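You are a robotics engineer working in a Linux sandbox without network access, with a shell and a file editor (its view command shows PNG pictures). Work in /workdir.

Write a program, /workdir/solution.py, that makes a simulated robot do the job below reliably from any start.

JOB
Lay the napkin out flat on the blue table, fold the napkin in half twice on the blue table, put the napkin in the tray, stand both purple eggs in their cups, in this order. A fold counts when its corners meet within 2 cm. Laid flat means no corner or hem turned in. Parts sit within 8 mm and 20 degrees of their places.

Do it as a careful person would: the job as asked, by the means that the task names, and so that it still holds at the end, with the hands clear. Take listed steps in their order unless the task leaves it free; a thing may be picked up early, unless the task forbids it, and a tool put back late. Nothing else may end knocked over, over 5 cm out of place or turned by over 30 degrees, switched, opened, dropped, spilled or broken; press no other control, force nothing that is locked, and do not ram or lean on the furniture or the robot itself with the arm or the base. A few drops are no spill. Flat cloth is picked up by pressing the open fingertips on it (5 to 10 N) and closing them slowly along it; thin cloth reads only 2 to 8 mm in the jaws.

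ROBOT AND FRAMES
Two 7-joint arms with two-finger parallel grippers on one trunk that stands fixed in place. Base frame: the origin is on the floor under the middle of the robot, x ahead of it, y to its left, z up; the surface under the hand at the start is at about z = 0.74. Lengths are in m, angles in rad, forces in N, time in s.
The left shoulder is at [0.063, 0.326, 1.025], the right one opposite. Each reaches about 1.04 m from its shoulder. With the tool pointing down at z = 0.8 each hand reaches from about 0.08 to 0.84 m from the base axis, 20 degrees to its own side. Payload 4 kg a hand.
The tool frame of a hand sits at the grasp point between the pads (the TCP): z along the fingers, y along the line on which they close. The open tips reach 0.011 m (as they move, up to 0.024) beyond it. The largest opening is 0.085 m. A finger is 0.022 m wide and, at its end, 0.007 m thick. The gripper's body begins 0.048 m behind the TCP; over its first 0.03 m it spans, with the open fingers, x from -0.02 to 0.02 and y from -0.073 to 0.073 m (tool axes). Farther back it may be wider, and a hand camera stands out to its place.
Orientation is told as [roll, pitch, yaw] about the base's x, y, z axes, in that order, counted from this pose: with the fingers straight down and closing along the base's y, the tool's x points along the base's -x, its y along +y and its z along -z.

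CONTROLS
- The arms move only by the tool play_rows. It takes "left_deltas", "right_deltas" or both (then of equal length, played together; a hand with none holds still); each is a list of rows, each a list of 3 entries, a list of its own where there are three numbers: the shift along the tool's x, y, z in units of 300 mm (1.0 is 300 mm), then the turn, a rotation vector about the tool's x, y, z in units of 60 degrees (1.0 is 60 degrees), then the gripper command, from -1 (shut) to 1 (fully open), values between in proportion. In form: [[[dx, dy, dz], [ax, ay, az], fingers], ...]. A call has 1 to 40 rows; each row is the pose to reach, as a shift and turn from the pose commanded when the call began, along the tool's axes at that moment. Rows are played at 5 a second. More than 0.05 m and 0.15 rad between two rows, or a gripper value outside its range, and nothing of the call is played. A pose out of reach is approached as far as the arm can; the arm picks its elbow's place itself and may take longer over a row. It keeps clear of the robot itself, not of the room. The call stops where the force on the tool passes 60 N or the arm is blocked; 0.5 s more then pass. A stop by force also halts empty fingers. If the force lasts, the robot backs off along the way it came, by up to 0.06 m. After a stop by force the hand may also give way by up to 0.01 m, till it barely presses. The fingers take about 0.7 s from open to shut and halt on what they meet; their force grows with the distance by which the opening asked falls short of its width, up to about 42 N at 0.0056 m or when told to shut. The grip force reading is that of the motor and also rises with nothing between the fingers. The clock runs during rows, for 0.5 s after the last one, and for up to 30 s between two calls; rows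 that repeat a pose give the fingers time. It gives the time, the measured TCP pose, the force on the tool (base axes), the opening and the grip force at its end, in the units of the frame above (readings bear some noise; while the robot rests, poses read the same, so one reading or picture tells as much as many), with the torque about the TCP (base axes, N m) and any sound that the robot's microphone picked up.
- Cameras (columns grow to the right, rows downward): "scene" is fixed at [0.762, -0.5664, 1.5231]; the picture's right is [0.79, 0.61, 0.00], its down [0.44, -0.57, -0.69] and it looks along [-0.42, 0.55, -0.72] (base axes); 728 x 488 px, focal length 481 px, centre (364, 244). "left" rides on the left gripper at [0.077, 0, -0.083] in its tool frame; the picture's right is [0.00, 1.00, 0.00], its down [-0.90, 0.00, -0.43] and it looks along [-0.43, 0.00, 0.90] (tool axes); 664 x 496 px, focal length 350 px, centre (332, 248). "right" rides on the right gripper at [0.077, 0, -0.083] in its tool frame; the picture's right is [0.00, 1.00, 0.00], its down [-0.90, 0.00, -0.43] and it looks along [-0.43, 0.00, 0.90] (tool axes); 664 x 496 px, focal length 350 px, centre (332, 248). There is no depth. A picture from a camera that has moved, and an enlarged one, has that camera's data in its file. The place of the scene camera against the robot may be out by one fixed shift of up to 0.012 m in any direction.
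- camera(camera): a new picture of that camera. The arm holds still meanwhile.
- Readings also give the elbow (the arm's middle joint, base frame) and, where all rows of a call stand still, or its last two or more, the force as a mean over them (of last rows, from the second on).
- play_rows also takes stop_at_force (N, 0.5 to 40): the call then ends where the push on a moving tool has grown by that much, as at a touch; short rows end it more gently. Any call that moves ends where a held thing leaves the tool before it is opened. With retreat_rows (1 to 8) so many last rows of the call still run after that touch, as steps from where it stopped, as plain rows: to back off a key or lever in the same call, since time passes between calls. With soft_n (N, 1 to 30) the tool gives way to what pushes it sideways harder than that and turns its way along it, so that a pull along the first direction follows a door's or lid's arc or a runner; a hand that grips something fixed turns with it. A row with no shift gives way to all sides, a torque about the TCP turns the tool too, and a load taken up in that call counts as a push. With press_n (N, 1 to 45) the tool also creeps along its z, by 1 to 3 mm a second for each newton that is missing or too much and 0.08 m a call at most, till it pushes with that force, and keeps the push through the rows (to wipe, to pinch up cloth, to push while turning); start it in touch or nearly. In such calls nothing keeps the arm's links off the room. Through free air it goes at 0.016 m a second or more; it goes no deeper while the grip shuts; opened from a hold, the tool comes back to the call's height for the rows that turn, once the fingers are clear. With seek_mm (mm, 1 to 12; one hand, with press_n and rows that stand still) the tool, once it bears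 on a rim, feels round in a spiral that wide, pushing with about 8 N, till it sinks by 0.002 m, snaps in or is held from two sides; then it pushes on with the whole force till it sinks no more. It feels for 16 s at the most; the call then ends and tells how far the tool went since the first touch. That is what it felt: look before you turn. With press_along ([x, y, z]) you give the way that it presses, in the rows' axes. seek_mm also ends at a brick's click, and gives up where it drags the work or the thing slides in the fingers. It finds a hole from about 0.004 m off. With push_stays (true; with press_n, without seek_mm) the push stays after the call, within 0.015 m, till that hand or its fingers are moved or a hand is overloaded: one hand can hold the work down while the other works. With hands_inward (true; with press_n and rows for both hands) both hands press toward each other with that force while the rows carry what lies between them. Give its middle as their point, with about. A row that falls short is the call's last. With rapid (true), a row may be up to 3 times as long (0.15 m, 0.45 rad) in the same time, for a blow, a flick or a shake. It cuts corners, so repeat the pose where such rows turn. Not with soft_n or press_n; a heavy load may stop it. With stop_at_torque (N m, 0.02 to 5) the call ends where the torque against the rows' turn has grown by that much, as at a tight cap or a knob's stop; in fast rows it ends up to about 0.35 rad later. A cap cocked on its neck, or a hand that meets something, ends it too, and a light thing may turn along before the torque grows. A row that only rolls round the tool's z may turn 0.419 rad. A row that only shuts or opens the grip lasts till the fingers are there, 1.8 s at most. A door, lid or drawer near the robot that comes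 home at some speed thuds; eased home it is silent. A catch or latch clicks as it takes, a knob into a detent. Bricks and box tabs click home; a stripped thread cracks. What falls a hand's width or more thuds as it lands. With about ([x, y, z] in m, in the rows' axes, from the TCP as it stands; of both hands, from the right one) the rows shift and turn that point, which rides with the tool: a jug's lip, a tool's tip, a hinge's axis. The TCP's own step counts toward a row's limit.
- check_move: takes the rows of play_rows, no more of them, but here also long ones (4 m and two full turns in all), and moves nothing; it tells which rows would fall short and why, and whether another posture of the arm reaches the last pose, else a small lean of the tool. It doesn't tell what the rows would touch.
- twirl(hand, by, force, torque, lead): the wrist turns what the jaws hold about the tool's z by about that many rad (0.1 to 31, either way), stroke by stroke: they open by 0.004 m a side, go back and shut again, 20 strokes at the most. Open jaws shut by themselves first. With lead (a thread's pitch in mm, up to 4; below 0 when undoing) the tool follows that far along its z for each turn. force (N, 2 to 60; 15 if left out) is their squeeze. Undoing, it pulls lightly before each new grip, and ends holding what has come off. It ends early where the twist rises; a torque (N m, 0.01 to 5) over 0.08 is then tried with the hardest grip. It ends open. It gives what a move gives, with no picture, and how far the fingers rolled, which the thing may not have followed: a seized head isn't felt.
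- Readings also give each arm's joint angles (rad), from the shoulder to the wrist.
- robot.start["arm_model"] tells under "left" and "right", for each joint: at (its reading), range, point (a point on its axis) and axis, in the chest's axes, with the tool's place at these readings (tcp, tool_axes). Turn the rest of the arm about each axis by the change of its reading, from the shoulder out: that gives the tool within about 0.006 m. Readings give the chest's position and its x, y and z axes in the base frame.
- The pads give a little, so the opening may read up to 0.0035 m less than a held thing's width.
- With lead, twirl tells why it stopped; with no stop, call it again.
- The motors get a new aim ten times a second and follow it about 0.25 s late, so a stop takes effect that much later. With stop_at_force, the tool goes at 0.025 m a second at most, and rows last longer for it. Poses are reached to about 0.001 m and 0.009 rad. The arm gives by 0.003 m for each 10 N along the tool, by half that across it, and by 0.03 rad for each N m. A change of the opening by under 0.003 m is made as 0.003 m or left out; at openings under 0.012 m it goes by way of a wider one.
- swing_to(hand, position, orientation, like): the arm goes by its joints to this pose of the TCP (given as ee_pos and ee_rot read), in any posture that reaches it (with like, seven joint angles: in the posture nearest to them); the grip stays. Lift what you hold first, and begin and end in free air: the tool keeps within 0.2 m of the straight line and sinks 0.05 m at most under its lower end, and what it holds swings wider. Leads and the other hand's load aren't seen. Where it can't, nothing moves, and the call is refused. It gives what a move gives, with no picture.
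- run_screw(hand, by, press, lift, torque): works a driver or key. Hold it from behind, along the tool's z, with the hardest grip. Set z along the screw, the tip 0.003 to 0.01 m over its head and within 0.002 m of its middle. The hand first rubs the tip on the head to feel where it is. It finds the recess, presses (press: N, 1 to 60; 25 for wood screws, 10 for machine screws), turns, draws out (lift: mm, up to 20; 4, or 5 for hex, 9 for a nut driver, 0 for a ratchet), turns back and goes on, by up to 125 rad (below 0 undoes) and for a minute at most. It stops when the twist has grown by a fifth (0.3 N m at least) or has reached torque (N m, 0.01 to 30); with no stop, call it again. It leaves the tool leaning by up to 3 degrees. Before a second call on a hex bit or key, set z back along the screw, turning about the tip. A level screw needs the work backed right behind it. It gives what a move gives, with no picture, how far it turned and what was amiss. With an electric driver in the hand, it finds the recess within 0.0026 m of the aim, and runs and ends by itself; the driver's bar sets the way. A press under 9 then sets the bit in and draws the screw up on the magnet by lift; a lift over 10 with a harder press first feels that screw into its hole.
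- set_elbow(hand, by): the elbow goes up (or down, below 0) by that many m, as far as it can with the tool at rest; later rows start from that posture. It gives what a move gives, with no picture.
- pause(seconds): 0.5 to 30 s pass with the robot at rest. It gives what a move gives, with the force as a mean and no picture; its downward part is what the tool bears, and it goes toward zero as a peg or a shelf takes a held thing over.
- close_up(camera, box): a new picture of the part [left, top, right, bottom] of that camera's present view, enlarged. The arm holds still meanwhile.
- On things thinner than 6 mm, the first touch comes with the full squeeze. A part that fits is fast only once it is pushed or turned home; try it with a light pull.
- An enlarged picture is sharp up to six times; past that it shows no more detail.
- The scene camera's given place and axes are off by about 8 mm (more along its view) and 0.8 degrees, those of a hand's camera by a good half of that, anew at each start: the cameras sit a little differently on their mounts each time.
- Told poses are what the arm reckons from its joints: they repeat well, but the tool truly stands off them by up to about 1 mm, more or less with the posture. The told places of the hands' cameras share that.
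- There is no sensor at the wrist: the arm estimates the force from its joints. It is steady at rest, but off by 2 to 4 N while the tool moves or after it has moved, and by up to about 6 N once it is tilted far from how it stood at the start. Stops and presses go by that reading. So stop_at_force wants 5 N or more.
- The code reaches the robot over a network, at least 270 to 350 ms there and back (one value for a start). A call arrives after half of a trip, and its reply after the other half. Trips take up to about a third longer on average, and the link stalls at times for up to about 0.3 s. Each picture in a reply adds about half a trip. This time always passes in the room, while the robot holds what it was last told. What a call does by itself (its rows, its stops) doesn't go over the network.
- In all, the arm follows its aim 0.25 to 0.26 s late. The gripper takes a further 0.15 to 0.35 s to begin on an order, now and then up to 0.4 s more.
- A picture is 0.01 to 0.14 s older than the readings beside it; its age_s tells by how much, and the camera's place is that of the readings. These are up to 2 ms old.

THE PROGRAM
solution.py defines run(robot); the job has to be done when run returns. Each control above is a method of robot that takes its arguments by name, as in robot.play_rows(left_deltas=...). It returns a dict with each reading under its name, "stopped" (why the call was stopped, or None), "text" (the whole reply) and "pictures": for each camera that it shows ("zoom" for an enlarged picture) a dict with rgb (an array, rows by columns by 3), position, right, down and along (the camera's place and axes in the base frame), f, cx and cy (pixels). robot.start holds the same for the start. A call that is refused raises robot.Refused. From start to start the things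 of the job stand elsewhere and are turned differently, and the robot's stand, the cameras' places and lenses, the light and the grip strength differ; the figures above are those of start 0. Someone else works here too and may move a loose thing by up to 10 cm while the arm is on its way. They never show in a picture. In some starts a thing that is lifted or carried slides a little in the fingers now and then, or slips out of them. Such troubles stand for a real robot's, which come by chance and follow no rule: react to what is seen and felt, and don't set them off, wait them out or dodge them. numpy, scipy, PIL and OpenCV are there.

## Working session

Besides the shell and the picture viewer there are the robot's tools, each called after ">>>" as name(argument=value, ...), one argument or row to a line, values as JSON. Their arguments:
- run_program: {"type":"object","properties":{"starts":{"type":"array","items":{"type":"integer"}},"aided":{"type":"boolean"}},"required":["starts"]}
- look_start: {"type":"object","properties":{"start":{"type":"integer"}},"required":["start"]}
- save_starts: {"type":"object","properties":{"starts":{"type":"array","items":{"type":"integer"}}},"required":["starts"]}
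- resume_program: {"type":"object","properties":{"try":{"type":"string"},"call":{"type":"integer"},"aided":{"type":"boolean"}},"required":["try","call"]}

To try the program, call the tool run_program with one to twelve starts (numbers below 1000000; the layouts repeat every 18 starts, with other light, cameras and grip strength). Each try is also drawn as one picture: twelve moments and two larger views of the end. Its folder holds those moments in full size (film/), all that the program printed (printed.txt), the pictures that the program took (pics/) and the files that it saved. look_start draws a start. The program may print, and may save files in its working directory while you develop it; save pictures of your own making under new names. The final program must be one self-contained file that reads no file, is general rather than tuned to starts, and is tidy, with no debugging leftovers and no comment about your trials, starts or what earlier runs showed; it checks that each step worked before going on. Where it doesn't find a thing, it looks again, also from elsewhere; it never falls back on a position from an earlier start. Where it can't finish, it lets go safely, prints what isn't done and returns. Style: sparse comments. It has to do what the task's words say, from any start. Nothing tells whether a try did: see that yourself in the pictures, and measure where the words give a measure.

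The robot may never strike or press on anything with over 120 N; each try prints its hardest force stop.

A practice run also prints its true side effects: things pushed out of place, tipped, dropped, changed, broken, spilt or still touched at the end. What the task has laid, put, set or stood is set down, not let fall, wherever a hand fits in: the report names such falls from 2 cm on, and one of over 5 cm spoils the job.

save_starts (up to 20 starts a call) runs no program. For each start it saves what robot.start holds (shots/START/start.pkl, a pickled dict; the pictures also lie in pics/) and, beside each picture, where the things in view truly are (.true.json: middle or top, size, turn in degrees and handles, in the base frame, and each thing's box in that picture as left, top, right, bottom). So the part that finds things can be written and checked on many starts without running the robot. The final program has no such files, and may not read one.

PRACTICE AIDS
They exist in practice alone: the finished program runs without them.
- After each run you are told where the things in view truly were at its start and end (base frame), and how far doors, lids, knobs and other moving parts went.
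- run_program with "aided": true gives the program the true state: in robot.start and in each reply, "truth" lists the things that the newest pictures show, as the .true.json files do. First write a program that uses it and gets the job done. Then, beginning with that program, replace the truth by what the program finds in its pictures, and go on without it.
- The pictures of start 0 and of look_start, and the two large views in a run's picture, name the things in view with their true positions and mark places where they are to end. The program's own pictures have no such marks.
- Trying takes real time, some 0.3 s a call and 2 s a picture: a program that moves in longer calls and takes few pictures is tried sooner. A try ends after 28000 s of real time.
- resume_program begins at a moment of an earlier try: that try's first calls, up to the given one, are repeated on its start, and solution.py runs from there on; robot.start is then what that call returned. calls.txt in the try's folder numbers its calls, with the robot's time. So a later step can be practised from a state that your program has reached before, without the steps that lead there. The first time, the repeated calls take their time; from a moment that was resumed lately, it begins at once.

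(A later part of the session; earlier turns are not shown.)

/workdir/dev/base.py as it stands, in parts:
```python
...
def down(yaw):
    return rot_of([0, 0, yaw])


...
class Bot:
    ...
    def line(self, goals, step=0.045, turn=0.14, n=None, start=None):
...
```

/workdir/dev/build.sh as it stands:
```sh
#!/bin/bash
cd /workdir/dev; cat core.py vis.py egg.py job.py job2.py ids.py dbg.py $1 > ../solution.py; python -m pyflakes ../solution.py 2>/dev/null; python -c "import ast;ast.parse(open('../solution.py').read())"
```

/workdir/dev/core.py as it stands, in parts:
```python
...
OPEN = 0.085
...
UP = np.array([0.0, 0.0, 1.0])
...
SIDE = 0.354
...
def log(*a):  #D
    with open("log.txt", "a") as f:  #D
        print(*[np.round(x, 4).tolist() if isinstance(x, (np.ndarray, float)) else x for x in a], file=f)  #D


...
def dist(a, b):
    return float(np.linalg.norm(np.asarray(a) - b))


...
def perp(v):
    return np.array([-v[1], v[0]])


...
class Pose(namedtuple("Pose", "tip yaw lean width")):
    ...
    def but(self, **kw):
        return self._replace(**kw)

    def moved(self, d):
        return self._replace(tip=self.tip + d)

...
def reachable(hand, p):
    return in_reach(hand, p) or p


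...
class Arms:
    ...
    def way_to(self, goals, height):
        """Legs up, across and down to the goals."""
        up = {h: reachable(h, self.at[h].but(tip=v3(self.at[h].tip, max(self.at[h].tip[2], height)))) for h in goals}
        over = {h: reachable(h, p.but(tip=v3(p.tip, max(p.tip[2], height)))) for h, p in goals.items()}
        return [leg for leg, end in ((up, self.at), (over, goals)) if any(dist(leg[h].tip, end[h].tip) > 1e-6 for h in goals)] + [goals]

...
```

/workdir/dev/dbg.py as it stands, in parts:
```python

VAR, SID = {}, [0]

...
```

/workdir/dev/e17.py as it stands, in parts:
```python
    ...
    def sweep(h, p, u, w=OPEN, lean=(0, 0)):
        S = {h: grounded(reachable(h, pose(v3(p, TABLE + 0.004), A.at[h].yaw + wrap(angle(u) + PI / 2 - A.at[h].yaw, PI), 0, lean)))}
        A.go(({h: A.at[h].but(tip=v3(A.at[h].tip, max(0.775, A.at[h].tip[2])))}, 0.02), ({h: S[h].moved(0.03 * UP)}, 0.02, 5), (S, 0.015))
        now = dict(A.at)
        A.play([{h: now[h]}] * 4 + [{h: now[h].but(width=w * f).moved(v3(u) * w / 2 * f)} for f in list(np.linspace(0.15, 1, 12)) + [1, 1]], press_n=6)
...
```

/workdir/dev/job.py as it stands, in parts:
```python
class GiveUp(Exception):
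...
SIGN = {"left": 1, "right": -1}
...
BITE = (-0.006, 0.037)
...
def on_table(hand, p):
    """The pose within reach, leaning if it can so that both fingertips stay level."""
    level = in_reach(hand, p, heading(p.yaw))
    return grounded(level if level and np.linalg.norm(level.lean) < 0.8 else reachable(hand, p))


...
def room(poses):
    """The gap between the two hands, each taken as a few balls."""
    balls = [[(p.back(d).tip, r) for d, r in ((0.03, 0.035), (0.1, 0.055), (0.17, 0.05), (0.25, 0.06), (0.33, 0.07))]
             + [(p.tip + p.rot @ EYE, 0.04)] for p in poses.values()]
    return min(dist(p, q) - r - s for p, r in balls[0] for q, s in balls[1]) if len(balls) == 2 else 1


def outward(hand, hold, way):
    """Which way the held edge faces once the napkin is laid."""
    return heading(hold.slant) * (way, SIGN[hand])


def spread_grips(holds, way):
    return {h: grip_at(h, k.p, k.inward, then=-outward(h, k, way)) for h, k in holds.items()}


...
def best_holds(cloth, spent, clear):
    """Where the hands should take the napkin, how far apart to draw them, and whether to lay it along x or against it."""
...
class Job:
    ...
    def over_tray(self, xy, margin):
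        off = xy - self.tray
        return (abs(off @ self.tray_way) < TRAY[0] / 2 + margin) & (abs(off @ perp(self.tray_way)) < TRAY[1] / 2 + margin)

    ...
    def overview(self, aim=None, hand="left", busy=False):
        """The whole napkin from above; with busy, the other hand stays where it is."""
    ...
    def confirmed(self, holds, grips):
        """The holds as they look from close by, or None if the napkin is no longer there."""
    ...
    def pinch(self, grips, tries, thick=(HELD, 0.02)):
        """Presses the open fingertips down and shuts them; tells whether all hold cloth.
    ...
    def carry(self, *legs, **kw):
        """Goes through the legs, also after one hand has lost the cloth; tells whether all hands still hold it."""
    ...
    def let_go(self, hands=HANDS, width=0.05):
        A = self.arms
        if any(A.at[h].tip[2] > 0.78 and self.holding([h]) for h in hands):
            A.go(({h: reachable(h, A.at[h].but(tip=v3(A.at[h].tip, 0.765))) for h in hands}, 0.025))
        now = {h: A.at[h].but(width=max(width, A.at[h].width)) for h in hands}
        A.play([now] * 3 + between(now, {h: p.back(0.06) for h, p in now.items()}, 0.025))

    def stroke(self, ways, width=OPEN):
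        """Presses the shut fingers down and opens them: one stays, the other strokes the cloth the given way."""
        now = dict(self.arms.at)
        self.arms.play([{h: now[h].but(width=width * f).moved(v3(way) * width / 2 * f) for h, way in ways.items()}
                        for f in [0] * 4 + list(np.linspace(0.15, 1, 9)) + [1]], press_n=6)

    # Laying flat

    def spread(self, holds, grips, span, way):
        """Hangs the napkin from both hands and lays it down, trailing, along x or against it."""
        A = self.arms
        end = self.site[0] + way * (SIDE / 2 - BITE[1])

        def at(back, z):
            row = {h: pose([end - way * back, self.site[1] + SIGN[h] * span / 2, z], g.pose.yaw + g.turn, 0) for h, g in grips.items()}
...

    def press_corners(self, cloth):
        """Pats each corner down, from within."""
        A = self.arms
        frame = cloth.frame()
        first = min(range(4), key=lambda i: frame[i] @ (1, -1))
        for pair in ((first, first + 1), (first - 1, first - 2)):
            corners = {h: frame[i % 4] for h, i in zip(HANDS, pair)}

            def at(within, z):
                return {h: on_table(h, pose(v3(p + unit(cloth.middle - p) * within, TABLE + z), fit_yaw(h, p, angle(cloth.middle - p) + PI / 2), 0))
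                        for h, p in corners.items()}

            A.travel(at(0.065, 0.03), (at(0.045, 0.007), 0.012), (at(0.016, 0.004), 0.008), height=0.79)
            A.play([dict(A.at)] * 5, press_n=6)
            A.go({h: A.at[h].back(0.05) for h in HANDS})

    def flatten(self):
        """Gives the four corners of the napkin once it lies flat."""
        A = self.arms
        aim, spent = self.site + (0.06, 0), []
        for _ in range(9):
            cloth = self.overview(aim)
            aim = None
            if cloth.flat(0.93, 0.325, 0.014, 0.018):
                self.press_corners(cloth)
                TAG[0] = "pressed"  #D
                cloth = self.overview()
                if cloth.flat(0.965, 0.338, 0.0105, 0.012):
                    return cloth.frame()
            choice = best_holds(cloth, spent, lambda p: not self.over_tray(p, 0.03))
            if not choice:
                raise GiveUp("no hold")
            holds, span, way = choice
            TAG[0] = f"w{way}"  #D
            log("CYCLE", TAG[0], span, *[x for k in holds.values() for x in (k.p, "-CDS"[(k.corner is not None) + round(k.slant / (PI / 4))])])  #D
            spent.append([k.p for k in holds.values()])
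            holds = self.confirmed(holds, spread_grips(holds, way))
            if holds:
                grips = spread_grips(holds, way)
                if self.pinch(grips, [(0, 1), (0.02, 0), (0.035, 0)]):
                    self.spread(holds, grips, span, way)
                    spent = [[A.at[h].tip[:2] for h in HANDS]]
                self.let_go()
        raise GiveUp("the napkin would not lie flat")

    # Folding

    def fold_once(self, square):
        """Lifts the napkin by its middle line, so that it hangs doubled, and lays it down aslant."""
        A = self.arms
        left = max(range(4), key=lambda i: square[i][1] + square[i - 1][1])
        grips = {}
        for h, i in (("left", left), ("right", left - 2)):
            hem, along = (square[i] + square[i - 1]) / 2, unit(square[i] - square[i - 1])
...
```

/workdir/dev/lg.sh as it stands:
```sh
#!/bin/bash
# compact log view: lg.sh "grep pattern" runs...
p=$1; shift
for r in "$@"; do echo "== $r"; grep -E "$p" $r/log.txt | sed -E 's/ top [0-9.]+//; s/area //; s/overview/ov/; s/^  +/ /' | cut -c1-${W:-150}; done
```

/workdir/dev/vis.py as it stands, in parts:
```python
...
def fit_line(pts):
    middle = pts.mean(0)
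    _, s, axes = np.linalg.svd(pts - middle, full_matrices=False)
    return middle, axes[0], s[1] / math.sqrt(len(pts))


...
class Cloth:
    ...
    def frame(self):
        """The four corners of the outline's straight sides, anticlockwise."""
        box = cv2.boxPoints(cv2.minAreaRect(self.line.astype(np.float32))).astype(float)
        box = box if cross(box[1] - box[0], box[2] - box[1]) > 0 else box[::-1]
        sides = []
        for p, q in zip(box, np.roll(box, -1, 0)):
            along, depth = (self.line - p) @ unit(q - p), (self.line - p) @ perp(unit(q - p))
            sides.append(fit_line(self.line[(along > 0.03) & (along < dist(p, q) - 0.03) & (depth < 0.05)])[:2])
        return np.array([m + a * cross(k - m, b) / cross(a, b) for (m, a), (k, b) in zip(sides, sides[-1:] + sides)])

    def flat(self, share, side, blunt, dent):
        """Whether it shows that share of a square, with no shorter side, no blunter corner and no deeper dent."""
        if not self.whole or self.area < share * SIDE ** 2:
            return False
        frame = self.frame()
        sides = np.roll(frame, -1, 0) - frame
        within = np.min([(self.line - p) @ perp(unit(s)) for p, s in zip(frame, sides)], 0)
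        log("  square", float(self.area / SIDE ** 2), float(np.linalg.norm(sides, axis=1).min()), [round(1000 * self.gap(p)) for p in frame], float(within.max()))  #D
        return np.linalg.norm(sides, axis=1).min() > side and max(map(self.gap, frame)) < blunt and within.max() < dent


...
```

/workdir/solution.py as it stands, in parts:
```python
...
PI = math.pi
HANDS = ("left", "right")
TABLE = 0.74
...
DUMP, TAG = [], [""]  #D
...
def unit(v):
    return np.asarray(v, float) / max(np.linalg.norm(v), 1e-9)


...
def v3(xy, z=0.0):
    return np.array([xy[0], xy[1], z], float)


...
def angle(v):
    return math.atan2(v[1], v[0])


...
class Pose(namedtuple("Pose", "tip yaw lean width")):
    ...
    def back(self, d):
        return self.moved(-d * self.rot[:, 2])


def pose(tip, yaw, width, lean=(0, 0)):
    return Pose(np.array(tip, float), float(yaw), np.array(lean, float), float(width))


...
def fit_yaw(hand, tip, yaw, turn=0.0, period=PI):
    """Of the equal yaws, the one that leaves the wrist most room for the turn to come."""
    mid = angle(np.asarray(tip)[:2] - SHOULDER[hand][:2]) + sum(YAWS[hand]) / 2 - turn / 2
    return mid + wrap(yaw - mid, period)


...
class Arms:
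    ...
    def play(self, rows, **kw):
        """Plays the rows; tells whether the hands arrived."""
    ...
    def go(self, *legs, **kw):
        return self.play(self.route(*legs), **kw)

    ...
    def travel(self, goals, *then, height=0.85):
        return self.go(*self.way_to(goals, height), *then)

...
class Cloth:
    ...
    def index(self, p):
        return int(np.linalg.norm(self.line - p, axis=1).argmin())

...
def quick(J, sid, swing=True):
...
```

View /workdir/w/m.png

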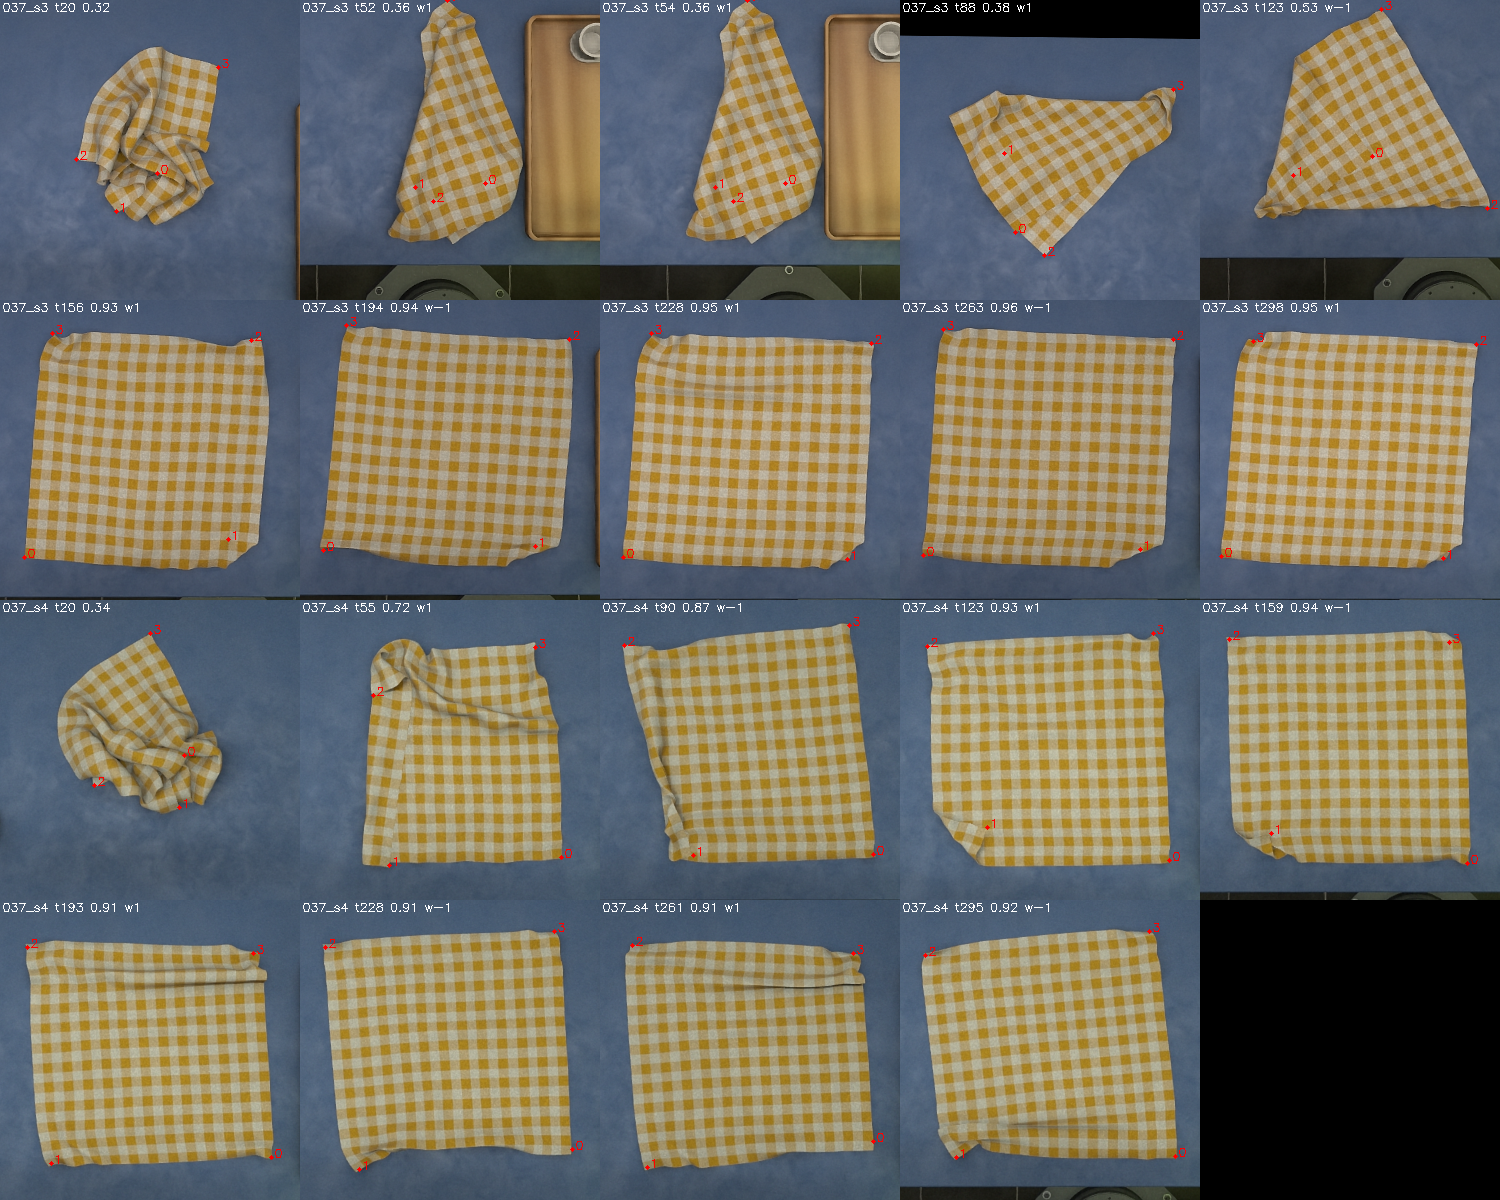

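```bash
cd /workdir/dev; for r in 3 4; do echo == $r; grep -n "close_up" ../runs/037_start$r/calls.txt | awk '{print $1,$2,$3}' | tr '\n' ';' | cut -c1-900; done; head -3 ../runs/037_start3/calls.txt | cut -c1-200; grep -E "pinch|laid" ../runs/037_start4/log.txt | cut -c1-150 | sed -n 8,30p
```

```text
== 3
4:4 19.9 s;6:6 24.1 s;7:7 24.8 s;15:15 52.0 s;17:17 54.9 s;19:19 58.8 s;20:20 59.5 s;28:28 88.3 s;30:30 93.2 s;31:31 93.8 s;39:39 123.1 s;41:41 127.3 s;42:42 127.9 s;50:50 156.8 s;53:53 164.1 s;54:54 164.9 s;62:62 194.8 s;64:64 199.5 s;65:65 200.2 s;73:73 228.4 s;75:75 233.9 s;76:76 234.6 s;84:84 263.7 s;86:86 269.1 s;87:87 269.8 s;95:95 298.9 s;97:97 304.3 s;98:98 305.0 s;
== 4
4:4 20.0 s;6:6 25.1 s;7:7 25.7 s;15:15 55.7 s;17:17 61.1 s;18:18 61.7 s;26:26 89.9 s;28:28 94.8 s;29:29 95.3 s;37:37 123.3 s;40:40 129.9 s;41:41 130.4 s;49:49 159.0 s;51:51 163.7 s;52:52 164.2 s;60:60 193.6 s;62:62 198.8 s;63:63 199.4 s;71:71 228.2 s;73:73 232.9 s;74:74 233.5 s;82:82 261.5 s;84:84 265.9 s;85:85 266.5 s;93:93 295.2 s;95:95 299.6 s;96:96 300.2 s;
1 9.0 s swing_to
2 17.4 s swing_to
3 19.5 s play_rows
  laid 152.6 -1 0.2672 True
  pinch 170.6 [('left', [0.02, -0.0], 1.63, 0.0021), ('right', [0.03, -0.03], 4.52, 0.0021)]
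  laid 186.4 1 0.289 True
  pinch 205.3 [('left', [-0.04, 0.0], 1.55, 0.0021), ('right', [-0.05, 0.01], 4.64, 0.006)]
  laid 221.6 -1 0.2888 True
  pinch 239.4 [('left', [0.03, 0.01], 1.79, 0.0021), ('right', [0.03, -0.09], 4.62, 0.0021)]
  laid 255.2 1 0.289 True
  pinch 272.4 [('left', [-0.05, -0.0], 1.61, 0.0021), ('right', [-0.04, -0.0], 4.74, 0.0023)]
  laid 288.7 -1 0.289 True
  pinch 306.0 [('left', [0.04, 0.01], 1.8, 0.0021), ('right', [0.04, -0.01], 4.65, 0.0016)]
  laid 322.1 1 0.289 True
```

```bash
cd /workdir/dev; python - <<'E'
s=open('job.py').read()
a=s.index("    def press_corners"); b=s.index("    def flatten")
s=s[:a]+'''    def smooth_corners(self, cloth, stroke=True):
        """Strokes each corner outward and pats it down."""
        A = self.arms
        frame = cloth.frame()
        first = min(range(4), key=lambda i: frame[i] @ (1, -1))
        for pair in ((first, first + 1), (first - 1, first - 2)):
            corners = {h: frame[i % 4] for h, i in zip(HANDS, pair)}
            inward = {h: unit(cloth.middle - p) for h, p in corners.items()}

            def at(within, z, width=0):
                return {h: on_table(h, pose(v3(p + inward[h] * within, TABLE + z), fit_yaw(h, p, angle(inward[h]) + PI / 2), width))
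                        for h, p in corners.items()}

            if stroke:
                A.travel(at(0.092, 0.03), (at(0.092, 0.004), 0.015), height=0.79)
                self.stroke({h: -inward[h] for h in HANDS})
                A.go({h: A.at[h].back(0.04) for h in HANDS})
            else:
                A.travel(at(0.065, 0.03), (at(0.045, 0.007), 0.012), (at(0.016, 0.004), 0.008), height=0.79)
                A.play([dict(A.at)] * 5, press_n=6)
                A.go({h: A.at[h].back(0.05) for h in HANDS})

'''+s[b:]
s=s.replace("self.press_corners(cloth)","self.smooth_corners(cloth, False)")
open('job.py','w').write(s)
E
cat > e21.py <<'E'


def main(robot):
    J = Job(robot); A = J.arms
    quick(J, int(RES), False)
    c = J.overview()
    for st in (True, False, True):
        J.smooth_corners(c, st); TAG[0] = "stroked" if st else "pressed"
        c = J.overview()
E
sed -i 's/^VAR, SID = {}, \[0\]/VAR, SID = {}, [0]\nRES = "0"/' dbg.py
cat > rb.sh <<'E'
#!/bin/bash
# rb.sh file sid : build for a resumed try
./build.sh $1; sed -i "s/^RES = \"0\"/RES = \"$2\"/" ../solution.py
E
chmod +x rb.sh; ./rb.sh e21.py 4
```

```text
(no output)
```

>>> resume_program(
  try="037_start4",
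  call=37,
  aided=true,
)

```text
start 4: the program ran to its end; ended at 199 s after 29 calls; force stops 0; side effects: none; picture: runs/043_start4/film.png
truly, at the start (base frame, m): napkin middle [0.582, 0.204, 0.757], its own corners [[0.572, 0.151, 0.74], [0.495, 0.159, 0.745], [0.527, 0.286, 0.742], [0.756, 0.202, 0.743]], 34% lying open; blue table top [0.647, 0.248, 0.74], turned 90.0 degrees; breakfast tray top [0.502, -0.23, 0.745], turned -90.0 degrees; purple egg middle [0.715, -0.438, 0.761], turned 69.0 degrees; purple egg middle [0.542, -0.405, 0.775], turned 88.0 degrees; green iced cake middle [0.467, 0.45, 0.752], turned -175.0 degrees; drying stand middle [0.508, -0.404, 0.747], turned 178.0 degrees; pink cake box right side middle [0.5, 0.542, 0.741], turned to 0.0 degrees (shut 90.0, open 0.0)
truly, at the end (base frame, m): napkin middle [0.548, 0.115, 0.741], its own corners [[0.384, -0.073, 0.75], [0.362, 0.276, 0.741], [0.714, 0.302, 0.749], [0.735, -0.05, 0.741]], 99% lying open; blue table top [0.647, 0.248, 0.74], turned 90.0 degrees; breakfast tray top [0.502, -0.23, 0.745], turned -90.0 degrees; purple egg middle [0.715, -0.438, 0.761], turned 69.0 degrees; purple egg middle [0.542, -0.405, 0.775], turned 88.0 degrees; tray middle [0.502, -0.23, 0.75], turned -90.0 degrees; drying stand middle [0.508, -0.404, 0.747], turned 178.0 degrees; double egg cup middle [0.625, -0.23, 0.76], turned 90.0 degrees
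truly, parts that move: pink cake box right side turns from 90 (shut) to 0 (open) degrees: 0 at the start, 0 to 0 on the way, 0 at the end; pink cake box right front ear turns from 90 (shut) to 0 (open) degrees: -0 at the start, -0 to -0 on the way, -0 at the end; pink cake box right back ear turns from 90 (shut) to 0 (open) degrees: 0 at the start, 0 to 0 on the way, 0 at the end; pink cake box right lid wing turns from 90 (shut) to 0 (open) degrees: 0 at the start, 0 to 0 on the way, 0 at the end; pink cake box back wall turns from 90 (shut) to 0 (open) degrees: -0 at the start, -0 to -0 on the way, -0 at the end; pink cake box front wall turns from 90 (shut) to 0 (open) degrees: -0 at the start, -0 to -0 on the way, -0 at the end; pink cake box wall top turns from 90 (shut) to 0 (open) degrees: -0 at the start, -0 to -0 on the way, -0 at the end; pink cake box lid turns from 90 (shut) to 0 (open) degrees: -0 at the start, -0 to -0 on the way, -0 at the end
```

>>> resume_program(
  try="037_start4",
  call=60,
  aided=true,
)

```text
start 4: the program ran to its end; ended at 273 s after 31 calls; force stops 0; side effects: none; picture: runs/044_start4/film.png
truly, at the start (base frame, m): napkin middle [0.582, 0.204, 0.757], its own corners [[0.572, 0.151, 0.74], [0.495, 0.159, 0.745], [0.527, 0.286, 0.742], [0.756, 0.202, 0.743]], 34% lying open; blue table top [0.647, 0.248, 0.74], turned 90.0 degrees; breakfast tray top [0.502, -0.23, 0.745], turned -90.0 degrees; purple egg middle [0.715, -0.438, 0.761], turned 69.0 degrees; purple egg middle [0.542, -0.405, 0.775], turned 88.0 degrees; green iced cake middle [0.467, 0.45, 0.752], turned -175.0 degrees; drying stand middle [0.508, -0.404, 0.747], turned 178.0 degrees; pink cake box right side middle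 [0.5, 0.542, 0.741], turned to 0.0 degrees (shut 90.0, open 0.0)
truly, at the end (base frame, m): napkin middle [0.496, 0.156, 0.741], its own corners [[0.335, -0.027, 0.743], [0.307, 0.306, 0.751], [0.652, 0.348, 0.751], [0.686, -0.003, 0.741]], 97% lying open; blue table top [0.647, 0.248, 0.74], turned 90.0 degrees; breakfast tray top [0.502, -0.23, 0.745], turned -90.0 degrees; purple egg middle [0.715, -0.438, 0.761], turned 69.0 degrees; purple egg middle [0.542, -0.405, 0.775], turned 88.0 degrees; tray middle [0.502, -0.23, 0.75], turned -90.0 degrees; drying stand middle [0.508, -0.404, 0.747], turned 178.0 degrees; double egg cup middle [0.625, -0.23, 0.76], turned 90.0 degrees
truly, parts that move: pink cake box right side turns from 90 (shut) to 0 (open) degrees: 0 at the start, 0 to 0 on the way, 0 at the end; pink cake box right front ear turns from 90 (shut) to 0 (open) degrees: -0 at the start, -0 to -0 on the way, -0 at the end; pink cake box right back ear turns from 90 (shut) to 0 (open) degrees: 0 at the start, 0 to 0 on the way, 0 at the end; pink cake box right lid wing turns from 90 (shut) to 0 (open) degrees: 0 at the start, 0 to 0 on the way, 0 at the end; pink cake box front wall turns from 90 (shut) to 0 (open) degrees: -0 at the start, -0 to -0 on the way, -0 at the end; pink cake box wall top turns from 90 (shut) to 0 (open) degrees: -0 at the start, -0 to -0 on the way, -0 at the end; pink cake box inner wall turns from 90 (shut) to 0 (open) degrees: 0 at the start, 0 to 0 on the way, 0 at the end; pink cake box back wall turns from 90 (shut) to 0 (open) degrees: -0 at the start, -0 to -0 on the way, -0 at the end
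```

```bash
cd /workdir/dev; ./rb.sh e21.py 3
```

```text
(no output)
```

>>> resume_program(
  try="037_start3",
  call=73,
  aided=true,
)

```text
start 3: the program ran to its end; ended at 312 s after 33 calls; force stops 0; side effects: none; picture: runs/045_start3/film.png
truly, at the start (base frame, m): napkin middle [0.646, 0.212, 0.756], its own corners [[0.609, 0.199, 0.741], [0.552, 0.261, 0.751], [0.631, 0.321, 0.741], [0.769, 0.108, 0.742]], 32% lying open; blue table top [0.697, 0.348, 0.74], turned 90.0 degrees; breakfast tray top [0.552, -0.13, 0.745], turned -90.0 degrees; purple egg middle [0.442, -0.31, 0.761], turned -150.0 degrees; purple egg middle [0.77, -0.296, 0.761], turned 133.0 degrees; tray middle [0.552, -0.13, 0.75], turned -90.0 degrees; green iced cake middle [0.517, 0.55, 0.752], turned -175.0 degrees; drying stand middle [0.587, -0.315, 0.747], turned -180.0 degrees; double egg cup middle [0.675, -0.13, 0.76], turned 90.0 degrees; pink cake box right side middle [0.55, 0.642, 0.741], turned to 0.0 degrees (shut 90.0, open 0.0); pink cake box right front ear middle [0.46, 0.642, 0.741], turned to -0.0 degrees (shut 90.0, open 0.0); pink cake box right back ear middle [0.638, 0.642, 0.741], turned to 0.0 degrees (shut 90.0, open 0.0); pink cake box right lid wing middle [0.724, 0.652, 0.741], turned to 0.0 degrees (shut 90.0, open 0.0)
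truly, at the end (base frame, m): napkin middle [0.542, 0.212, 0.741], its own corners [[0.387, 0.409, 0.742], [0.38, 0.083, 0.741], [0.695, 0.013, 0.741], [0.737, 0.364, 0.742]], 98% lying open; blue table top [0.697, 0.348, 0.74], turned 90.0 degrees; breakfast tray top [0.552, -0.13, 0.745], turned -90.0 degrees; purple egg middle [0.442, -0.31, 0.761], turned -150.0 degrees; purple egg middle [0.77, -0.296, 0.761], turned 133.0 degrees; tray middle [0.552, -0.13, 0.75], turned -90.0 degrees; drying stand middle [0.587, -0.315, 0.747], turned -180.0 degrees; double egg cup middle [0.675, -0.13, 0.76], turned 90.0 degrees
truly, parts that move: pink cake box right side turns from 90 (shut) to 0 (open) degrees: 0 at the start, 0 to 0 on the way, 0 at the end; pink cake box right front ear turns from 90 (shut) to 0 (open) degrees: -0 at the start, -0 to -0 on the way, -0 at the end; pink cake box right back ear turns from 90 (shut) to 0 (open) degrees: 0 at the start, 0 to 0 on the way, 0 at the end; pink cake box right lid wing turns from 90 (shut) to 0 (open) degrees: 0 at the start, 0 to 0 on the way, 0 at the end; pink cake box back wall turns from 90 (shut) to 0 (open) degrees: -0 at the start, -0 to -0 on the way, -0 at the end; pink cake box front wall turns from 90 (shut) to 0 (open) degrees: -0 at the start, -0 to -0 on the way, -0 at the end; pink cake box wall top turns from 90 (shut) to 0 (open) degrees: -0 at the start, -0 to -0 on the way, -0 at the end; pink cake box lid turns from 90 (shut) to 0 (open) degrees: -0 at the start, -0 to -0 on the way, -0 at the end
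```

```bash
cd /workdir/dev; python dv.py 4 0.45 340 "d['pic']['position'][2]>1.2" ../runs/04[345]_*; ./lg.sh "overview|CRASH|!" ../runs/04[345]_*
```

```text
== ../runs/043_start4
ov 124.6 0.93 [341, 276, 287, 339] z [12, 7, 11, 1] 0.940  c2k0:0.87(4,3) c0k2:0.85(-4,-1) c3k1:0.21(1,-6)
ov 149.2 0.98 [351, 345, 348, 354] z [11, 6, 10, 1] 1.002  c2k0:0.98(3,2) c3k1:0.90(-1,0) c1k1:0.86(-1,1) c0k2:0.85(-4,-2)
ov 173.0 0.98 [351, 347, 350, 355] z [10, 1, 9, 1] 1.004  c2k0:0.98(3,2) c3k1:0.92(0,0) c1k1:0.91(-2,2) c0k2:0.88(-4,-2)
ov 197.8 0.99 [352, 350, 353, 353] z [10, 1, 9, 1] 1.004  c2k0:0.98(3,2) c1k1:0.93(-2,1) c3k1:0.93(0,0) c0k2:0.92(-4,-2)
== ../runs/044_start4
ov 195.6 0.91 [307, 331, 326, 339] z [5, 23, 16, 1] 0.925  c2k0:0.81(4,3) c0k2:0.67(-4,-1) c3k2:0.62(3,-7)
ov 220.5 0.97 [342, 336, 337, 348] z [1, 22, 13, 1] 0.991  c2k0:0.98(4,2) c0k2:0.89(-2,0) c3k2:0.75(1,-8)
ov 244.0 0.98 [351, 345, 348, 351] z [2, 12, 11, 1] 1.002  c2k0:0.98(3,2) c1k1:0.95(-4,4) c0k2:0.93(-2,-1) c3k1:0.66(0,-3)
ov 269.9 0.97 [352, 334, 348, 353] z [3, 11, 11, 1] 0.983 CUT c2k0:0.97(2,2) c0k2:0.92(-3,-1) c3k1:0.89(-1,0)
ov 272.4 0.97 [352, 334, 348, 353] z [3, 11, 11, 1] 0.982 CUT c2k0:0.98(2,2) c0k2:0.96(-2,-1) c3k1:0.90(-1,-1)
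== ../runs/045_start3
ov 229.8 0.95 [340, 336, 326, 330] z [2, 5, 1, 6] 0.968  c0k2:0.92(-2,1) c2k1:0.49(1,-4) c3k2:0.25(-2,2) c1k1:0.19(0,-2)
ov 256.2 0.97 [351, 330, 325, 352] z [2, 1, 1, 1] 0.988  c0k2:0.93(-1,1) c2k0:0.93(1,-1) c3k1:0.89(0,0)
ov 281.5 0.98 [352, 327, 324, 352] z [2, 1, 1, 1] 0.999 CUT c0k2:0.93(-1,2) c2k0:0.93(1,-2) c3k1:0.90(0,0)
ov 284.1 0.98 [352, 327, 324, 352] z [2, 1, 1, 1] 0.998 CUT c2k0:0.93(1,-2) c0k2:0.91(-1,2) c3k1:0.88(0,0)
ov 308.9 0.98 [353, 326, 323, 354] z [2, 1, 1, 2] 0.994 CUT c0k2:0.94(-1,2) c3k1:0.91(1,0)
ov 310.7 0.98 [353, 326, 323, 354] z [2, 1, 1, 2] 0.993 CUT c0k2:0.94(-1,2) c3k1:0.90(0,1)
```

View /workdir/w/m.png

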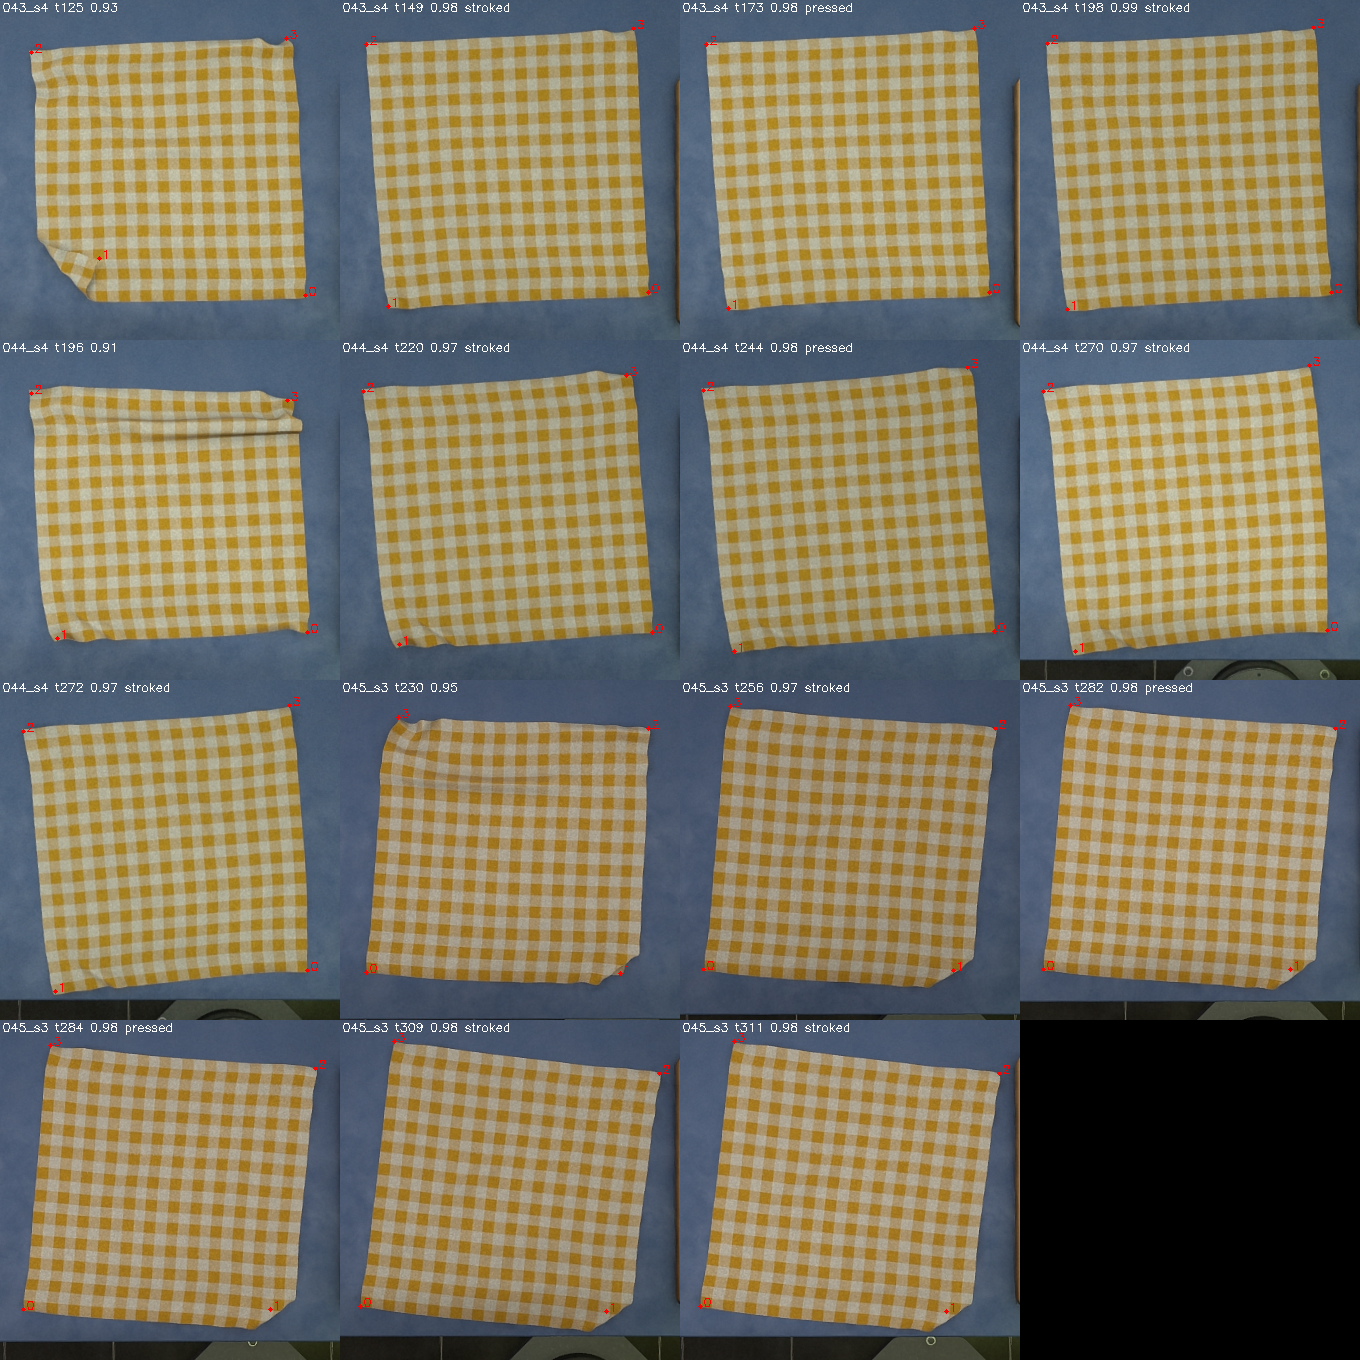

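```bash
cd /workdir/dev; cp job.py job_045.py; python - <<'E'
s=open('job.py').read()
a=s.index("    # Laying flat"); b=s.index("    # Folding")
s=s[:a]+'''    def sweep(self, starts, ways):
        """Lifts the fingers, sets them down shut at the starts, and strokes from there."""
        A = self.arms
        over = {h: p.moved(0.035 * UP) for h, p in starts.items()}
        A.go(*A.way_to({h: p.but(width=A.at[h].width) for h, p in over.items()}, TABLE + 0.04), (over, 1, 5), (starts, 0.015))
        self.stroke(ways)
        self.let_go()

    # Laying flat

    def spread(self, holds, grips, span, way, turn_over):
        """Hangs the napkin from both hands and lays it down, trailing, along x or against it."""
        A = self.arms
        forward = -way if turn_over else way
        end = self.site[0] + forward * (SIDE / 2 - BITE[1])

        def at(back, z):
            row = {h: pose([end - forward * back, self.site[1] + SIGN[h] * span / 2, z], g.pose.yaw + g.turn, 0) for h, g in grips.items()}
            return {h: on_table(h, p) if z < 0.8 else reachable(h, p) for h, p in row.items()}

        while room(at(0.25, 1.13)) < 0.01:
            span += 0.01
        top = at(0.39, 1.085)
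        lift = [({h: reachable(h, A.at[h].moved(0.06 * UP)) for h in HANDS}, 0.02), (at(0.25, 1.13), 0.04), (top, 0.02), (top, 1, 5)]
        lay = [(at(0.37, 1.07), 0.025), (at(0.27, 1.035), 0.025), (at(0.025, 0.765), 0.025), (at(0, TABLE + 0.004), 0.012)]
        held = self.carry(*lift, *lay)
        if held and turn_over:
            self.let_go(width=OPEN)
            self.sweep(at(0.03, TABLE + 0.004), {h: np.array([forward, 0]) for h in HANDS})
        elif held:
            self.stroke({h: outward(h, k, way) for h, k in holds.items()}, 0.06)
        log("  laid", A.reply["time"], way, span, held, turn_over)  #D

    def at_corners(self, cloth):
        """For the near and then the far corners, the way inward and a function for poses on it."""
        frame = cloth.frame()
        first = min(range(4), key=lambda i: frame[i] @ (1, -1))
        for pair in ((first, first + 1), (first - 1, first - 2)):
            corners = {h: frame[i % 4] for h, i in zip(HANDS, pair)}
            inward = {h: unit(cloth.middle - p) for h, p in corners.items()}
            yield inward, lambda within, z: {h: on_table(h, pose(v3(p + inward[h] * within, TABLE + z), fit_yaw(h, p, angle(inward[h]) + PI / 2), 0))
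                                             for h, p in corners.items()}

    def stroke_corners(self, cloth):
        for inward, at in self.at_corners(cloth):
            self.arms.travel(at(0.092, 0.04), (at(0.092, 0.004), 0.015), height=0.79)
            self.stroke({h: -way for h, way in inward.items()})
            self.let_go()

    def press_corners(self, cloth):
        A = self.arms
        for _, at in self.at_corners(cloth):
            A.travel(at(0.065, 0.03), (at(0.045, 0.007), 0.012), (at(0.014, 0.004), 0.008), height=0.79)
            A.play([dict(A.at)] * 5, press_n=6)
            A.go({h: A.at[h].back(0.05) for h in HANDS})

    def flatten(self):
        """Gives the four corners of the napkin once it lies flat."""
        A = self.arms
        aim, spent, turn_over = self.site + (0.06, 0), [], False
        for _ in range(12):
            cloth = self.overview(aim)
            aim, stroked = None, cloth.flat(0.88, 0.3, 0.042, 0.045)
            if stroked:
                self.stroke_corners(cloth)
                TAG[0] = "stroked"  #D
                cloth = self.overview()
            if cloth.flat(0.93, 0.325, 0.016, 0.018):
                self.press_corners(cloth)
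                TAG[0] = "pressed"  #D
                cloth = self.overview()
                if cloth.flat(0.965, 0.338, 0.0105, 0.012):
                    return cloth.frame()
            choice = best_holds(cloth, spent, lambda p: not self.over_tray(p, 0.03))
            if not choice:
                raise GiveUp("no hold")
            holds, span, way = choice
            # What the strokes have not opened is tucked under.
            turn_over = stroked and not turn_over and not any(k.slant for k in holds.values()) and max(map(cloth.gap, cloth.frame())) > 0.0105
            TAG[0] = f"w{way}" + "T" * int(turn_over)  #D
            log("CYCLE", TAG[0], span, *[x for k in holds.values() for x in (k.p, "-CDS"[(k.corner is not None) + round(k.slant / (PI / 4))])])  #D
            spent.append([k.p for k in holds.values()])
            holds = self.confirmed(holds, spread_grips(holds, way))
            if holds:
                grips = spread_grips(holds, way)
                if self.pinch(grips, [(0, 1), (0.02, 0), (0.035, 0)]):
                    self.spread(holds, grips, span, way, turn_over)
                    spent = [[A.at[h].tip[:2] for h in HANDS]]
                self.let_go()
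        raise GiveUp("the napkin would not lie flat")

'''+s[b:]
open('job.py','w').write(s)
s=open('vis.py').read()
s=s.replace('''            sides.append(fit_line(self.line[(along > 0.03) & (along < dist(p, q) - 0.03) & (depth < 0.05)])[:2])
''','''            part = self.line[(along > 0.03) & (along < dist(p, q) - 0.03) & (depth < 0.05)]
            for _ in range(3):
                middle, way, _ = fit_line(part)
                part = part[(part - middle) @ perp(way) * np.sign(way @ (q - p)) < 0.005]
            sides.append((middle, way))
''')
s=s.replace('''    def flat(self, share, side, blunt, dent):
        """Whether it shows that share of a square, with no shorter side, no blunter corner and no deeper dent."""
        if not self.whole or''','''    def flat(self, share, side, blunt, dent):
        """Whether it shows that share of a square, with no shorter side, no blunter corner and no deeper dent."""
        if not self.whole or''')
open('vis.py','w').write(s)
E
cat > e22.py <<'E'


def main(robot):
    J = Job(robot); A = J.arms
    quick(J, int(RES), False)
    J.flatten()
E
./rb.sh e22.py 3
```

```text
(no output)
```

>>> resume_program(
  try="037_start3",
  call=73,
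  aided=true,
)

```text
start 3: the program ran to its end; ended at 598 s after 122 calls; force stops 0; side effects: none; picture: runs/046_start3/film.png
truly, at the start (base frame, m): napkin middle [0.646, 0.212, 0.756], its own corners [[0.609, 0.199, 0.741], [0.552, 0.261, 0.751], [0.631, 0.321, 0.741], [0.769, 0.108, 0.742]], 32% lying open; blue table top [0.697, 0.348, 0.74], turned 90.0 degrees; breakfast tray top [0.552, -0.13, 0.745], turned -90.0 degrees; purple egg middle [0.442, -0.31, 0.761], turned -150.0 degrees; purple egg middle [0.77, -0.296, 0.761], turned 133.0 degrees; tray middle [0.552, -0.13, 0.75], turned -90.0 degrees; green iced cake middle [0.517, 0.55, 0.752], turned -175.0 degrees; drying stand middle [0.587, -0.315, 0.747], turned -180.0 degrees; double egg cup middle [0.675, -0.13, 0.76], turned 90.0 degrees; pink cake box right side middle [0.55, 0.642, 0.741], turned to 0.0 degrees (shut 90.0, open 0.0); pink cake box right front ear middle [0.46, 0.642, 0.741], turned to -0.0 degrees (shut 90.0, open 0.0); pink cake box right back ear middle [0.638, 0.642, 0.741], turned to 0.0 degrees (shut 90.0, open 0.0); pink cake box right lid wing middle [0.724, 0.652, 0.741], turned to 0.0 degrees (shut 90.0, open 0.0)
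truly, at the end (base frame, m): napkin middle [0.561, 0.206, 0.741], its own corners [[0.389, 0.388, 0.741], [0.741, 0.377, 0.741], [0.733, 0.024, 0.75], [0.382, 0.036, 0.748]], 99% lying open; blue table top [0.697, 0.348, 0.74], turned 90.0 degrees; breakfast tray top [0.552, -0.13, 0.745], turned -90.0 degrees; purple egg middle [0.442, -0.31, 0.761], turned -150.0 degrees; purple egg middle [0.77, -0.296, 0.761], turned 133.0 degrees; tray middle [0.552, -0.13, 0.75], turned -90.0 degrees; drying stand middle [0.587, -0.315, 0.747], turned -180.0 degrees; double egg cup middle [0.675, -0.13, 0.76], turned 90.0 degrees
truly, parts that move: pink cake box right side turns from 90 (shut) to 0 (open) degrees: 0 at the start, 0 to 0 on the way, 0 at the end; pink cake box right front ear turns from 90 (shut) to 0 (open) degrees: -0 at the start, -0 to -0 on the way, -0 at the end; pink cake box right back ear turns from 90 (shut) to 0 (open) degrees: 0 at the start, 0 to 0 on the way, 0 at the end; pink cake box right lid wing turns from 90 (shut) to 0 (open) degrees: 0 at the start, 0 to 0 on the way, 0 at the end; pink cake box front wall turns from 90 (shut) to 0 (open) degrees: -0 at the start, -0 to -0 on the way, -0 at the end; pink cake box wall top turns from 90 (shut) to 0 (open) degrees: -0 at the start, -0 to -0 on the way, -0 at the end; pink cake box inner wall turns from 90 (shut) to 0 (open) degrees: 0 at the start, 0 to 0 on the way, 0 at the end; pink cake box back wall turns from 90 (shut) to 0 (open) degrees: -0 at the start, -0 to -0 on the way, -0 at the end
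```

```bash
cd /workdir/dev; python dv.py 4 0.45 340 "d['pic']['position'][2]>1.2" ../runs/046_*; ./lg.sh "overview|CRASH|!|CYC|square" ../runs/046_*
```

```text
== ../runs/046_start3
ov 229.9 0.95 [340, 336, 326, 330] z [2, 5, 1, 6] 0.968  c0k2:0.92(-2,2) c2k0:0.36(1,-3) c3k2:0.18(-4,1) c1k1:0.13(-1,-1)
 square 0.9682 0.3408 [26, 5, 14, 4] 0.0194
ov 257.9 0.95 [346, 326, 323, 345] z [2, 1, 1, 3] 0.975  c0k2:0.92(-1,3) c2k0:0.92(0,-2) c3k1:0.87(1,1)
 square 0.9748 0.3421 [31, 3, 9, 4] 0.0226
CYCLE w1T 0.289 [0.742, 0.3454] C [0.7344, 0.0562] C
ov 304.1 0.98 [345, 331, 321, 351] z [7, 17, 10, 14] 1.005 CUT c0k2:0.98(2,2) c2k0:0.95(-3,-3)
ov 306.8 0.98 [345, 331, 321, 351] z [7, 17, 10, 14] 1.004 CUT c0k2:0.98(3,2) c2k0:0.92(-4,-3)
CYCLE w-1 0.215 [0.3949, 0.4226] - [0.3703, 0.2129] -
ov 342.1 0.86 [303, 286, 329, 322] z [1, 13, 10, 11] 0.873 CUT c0k2:0.44(0,1) c3k0:-0.02(-2,1) c1k1:-0.04(5,4)
CYCLE w1 0.217 [0.7578, 0.2018] - [0.5855, 0.0699] -
 ! 371.1 right hand out of reach, approached as far as the arm can: row 13 (row 13: joint 4 at its end (1 is at the shoulder); short by 0.001 m and 0.
ov 377.9 0.72 [313, 208, 226, 300] z [4, 7, 16, 21] 0.739  c0k2:0.96(0,2) c3k2:0.42(-4,0)
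CYCLE w-1 0.2381 [0.5576, 0.4302] C [0.4419, 0.2221] -
ov 412.5 0.93 [318, 323, 325, 343] z [3, 12, 10, 21] 0.947  c2k0:0.97(4,-4) c1k1:0.61(3,4) c0k1:0.42(1,5) c3k2:0.07(-5,-4)
 square 0.9472 0.3407 [10, 11, 6, 22] 0.0161
ov 440.7 0.96 [344, 349, 346, 347] z [1, 1, 10, 13] 0.987 CUT c0k2:0.92(-1,1) c1k1:0.89(0,0)
ov 442.9 0.96 [344, 349, 346, 347] z [1, 1, 10, 13] 0.985 CUT c0k2:0.92(-1,1) c1k1:0.90(1,-1)
CYCLE w1 0.2387 [0.7298, 0.3273] C [0.7313, 0.0885] -
ov 477.5 0.95 [347, 337, 346, 346] z [1, 1, 9, 18] 0.977  c2k0:0.95(1,-3) c0k2:0.93(-1,2) c3k1:0.72(-6,-5) c1k2:0.25(1,-1)
 square 0.9768 0.3434 [3, 2, 5, 3] 0.0073
ov 505.7 0.97 [344, 347, 351, 349] z [1, 1, 11, 16] 0.990 CUT c0k2:0.92(-2,1) c1k1:0.91(0,0) c3k1:0.78(-5,-4)
ov 507.5 0.97 [344, 347, 351, 349] z [1, 1, 11, 16] 0.989 CUT c0k2:0.93(-2,1) c1k1:0.90(0,-1) c3k1:0.73(-4,-3)
CYCLE w-1 0.289 [0.3907, 0.3529] C [0.3844, 0.0648] C
ov 543.0 0.96 [325, 341, 352, 341] z [1, 1, 10, 17] 0.983  c2k0:0.97(4,-3) c1k1:0.91(0,0) c3k1:0.02(-5,-5)
 square 0.9828 0.3486 [18, 0, 2, 9] 0.0178
ov 572.1 0.98 [339, 349, 351, 343] z [2, 1, 11, 20] 1.001  c2k0:0.98(4,-4) c1k1:0.94(1,1) c0k2:0.81(-2,2)
 square 1.0008 0.3521 [8, 1, 3, 4] 0.0096
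ov 597.4 0.99 [352, 352, 353, 351] z [1, 1, 10, 8] 1.015  c2k0:0.98(2,-3) c0k2:0.95(-1,1) c3k1:0.93(-4,-4) c1k1:0.93(0,0)
 square 1.0149 0.3535 [1, 2, 3, 3] 0.0022
```

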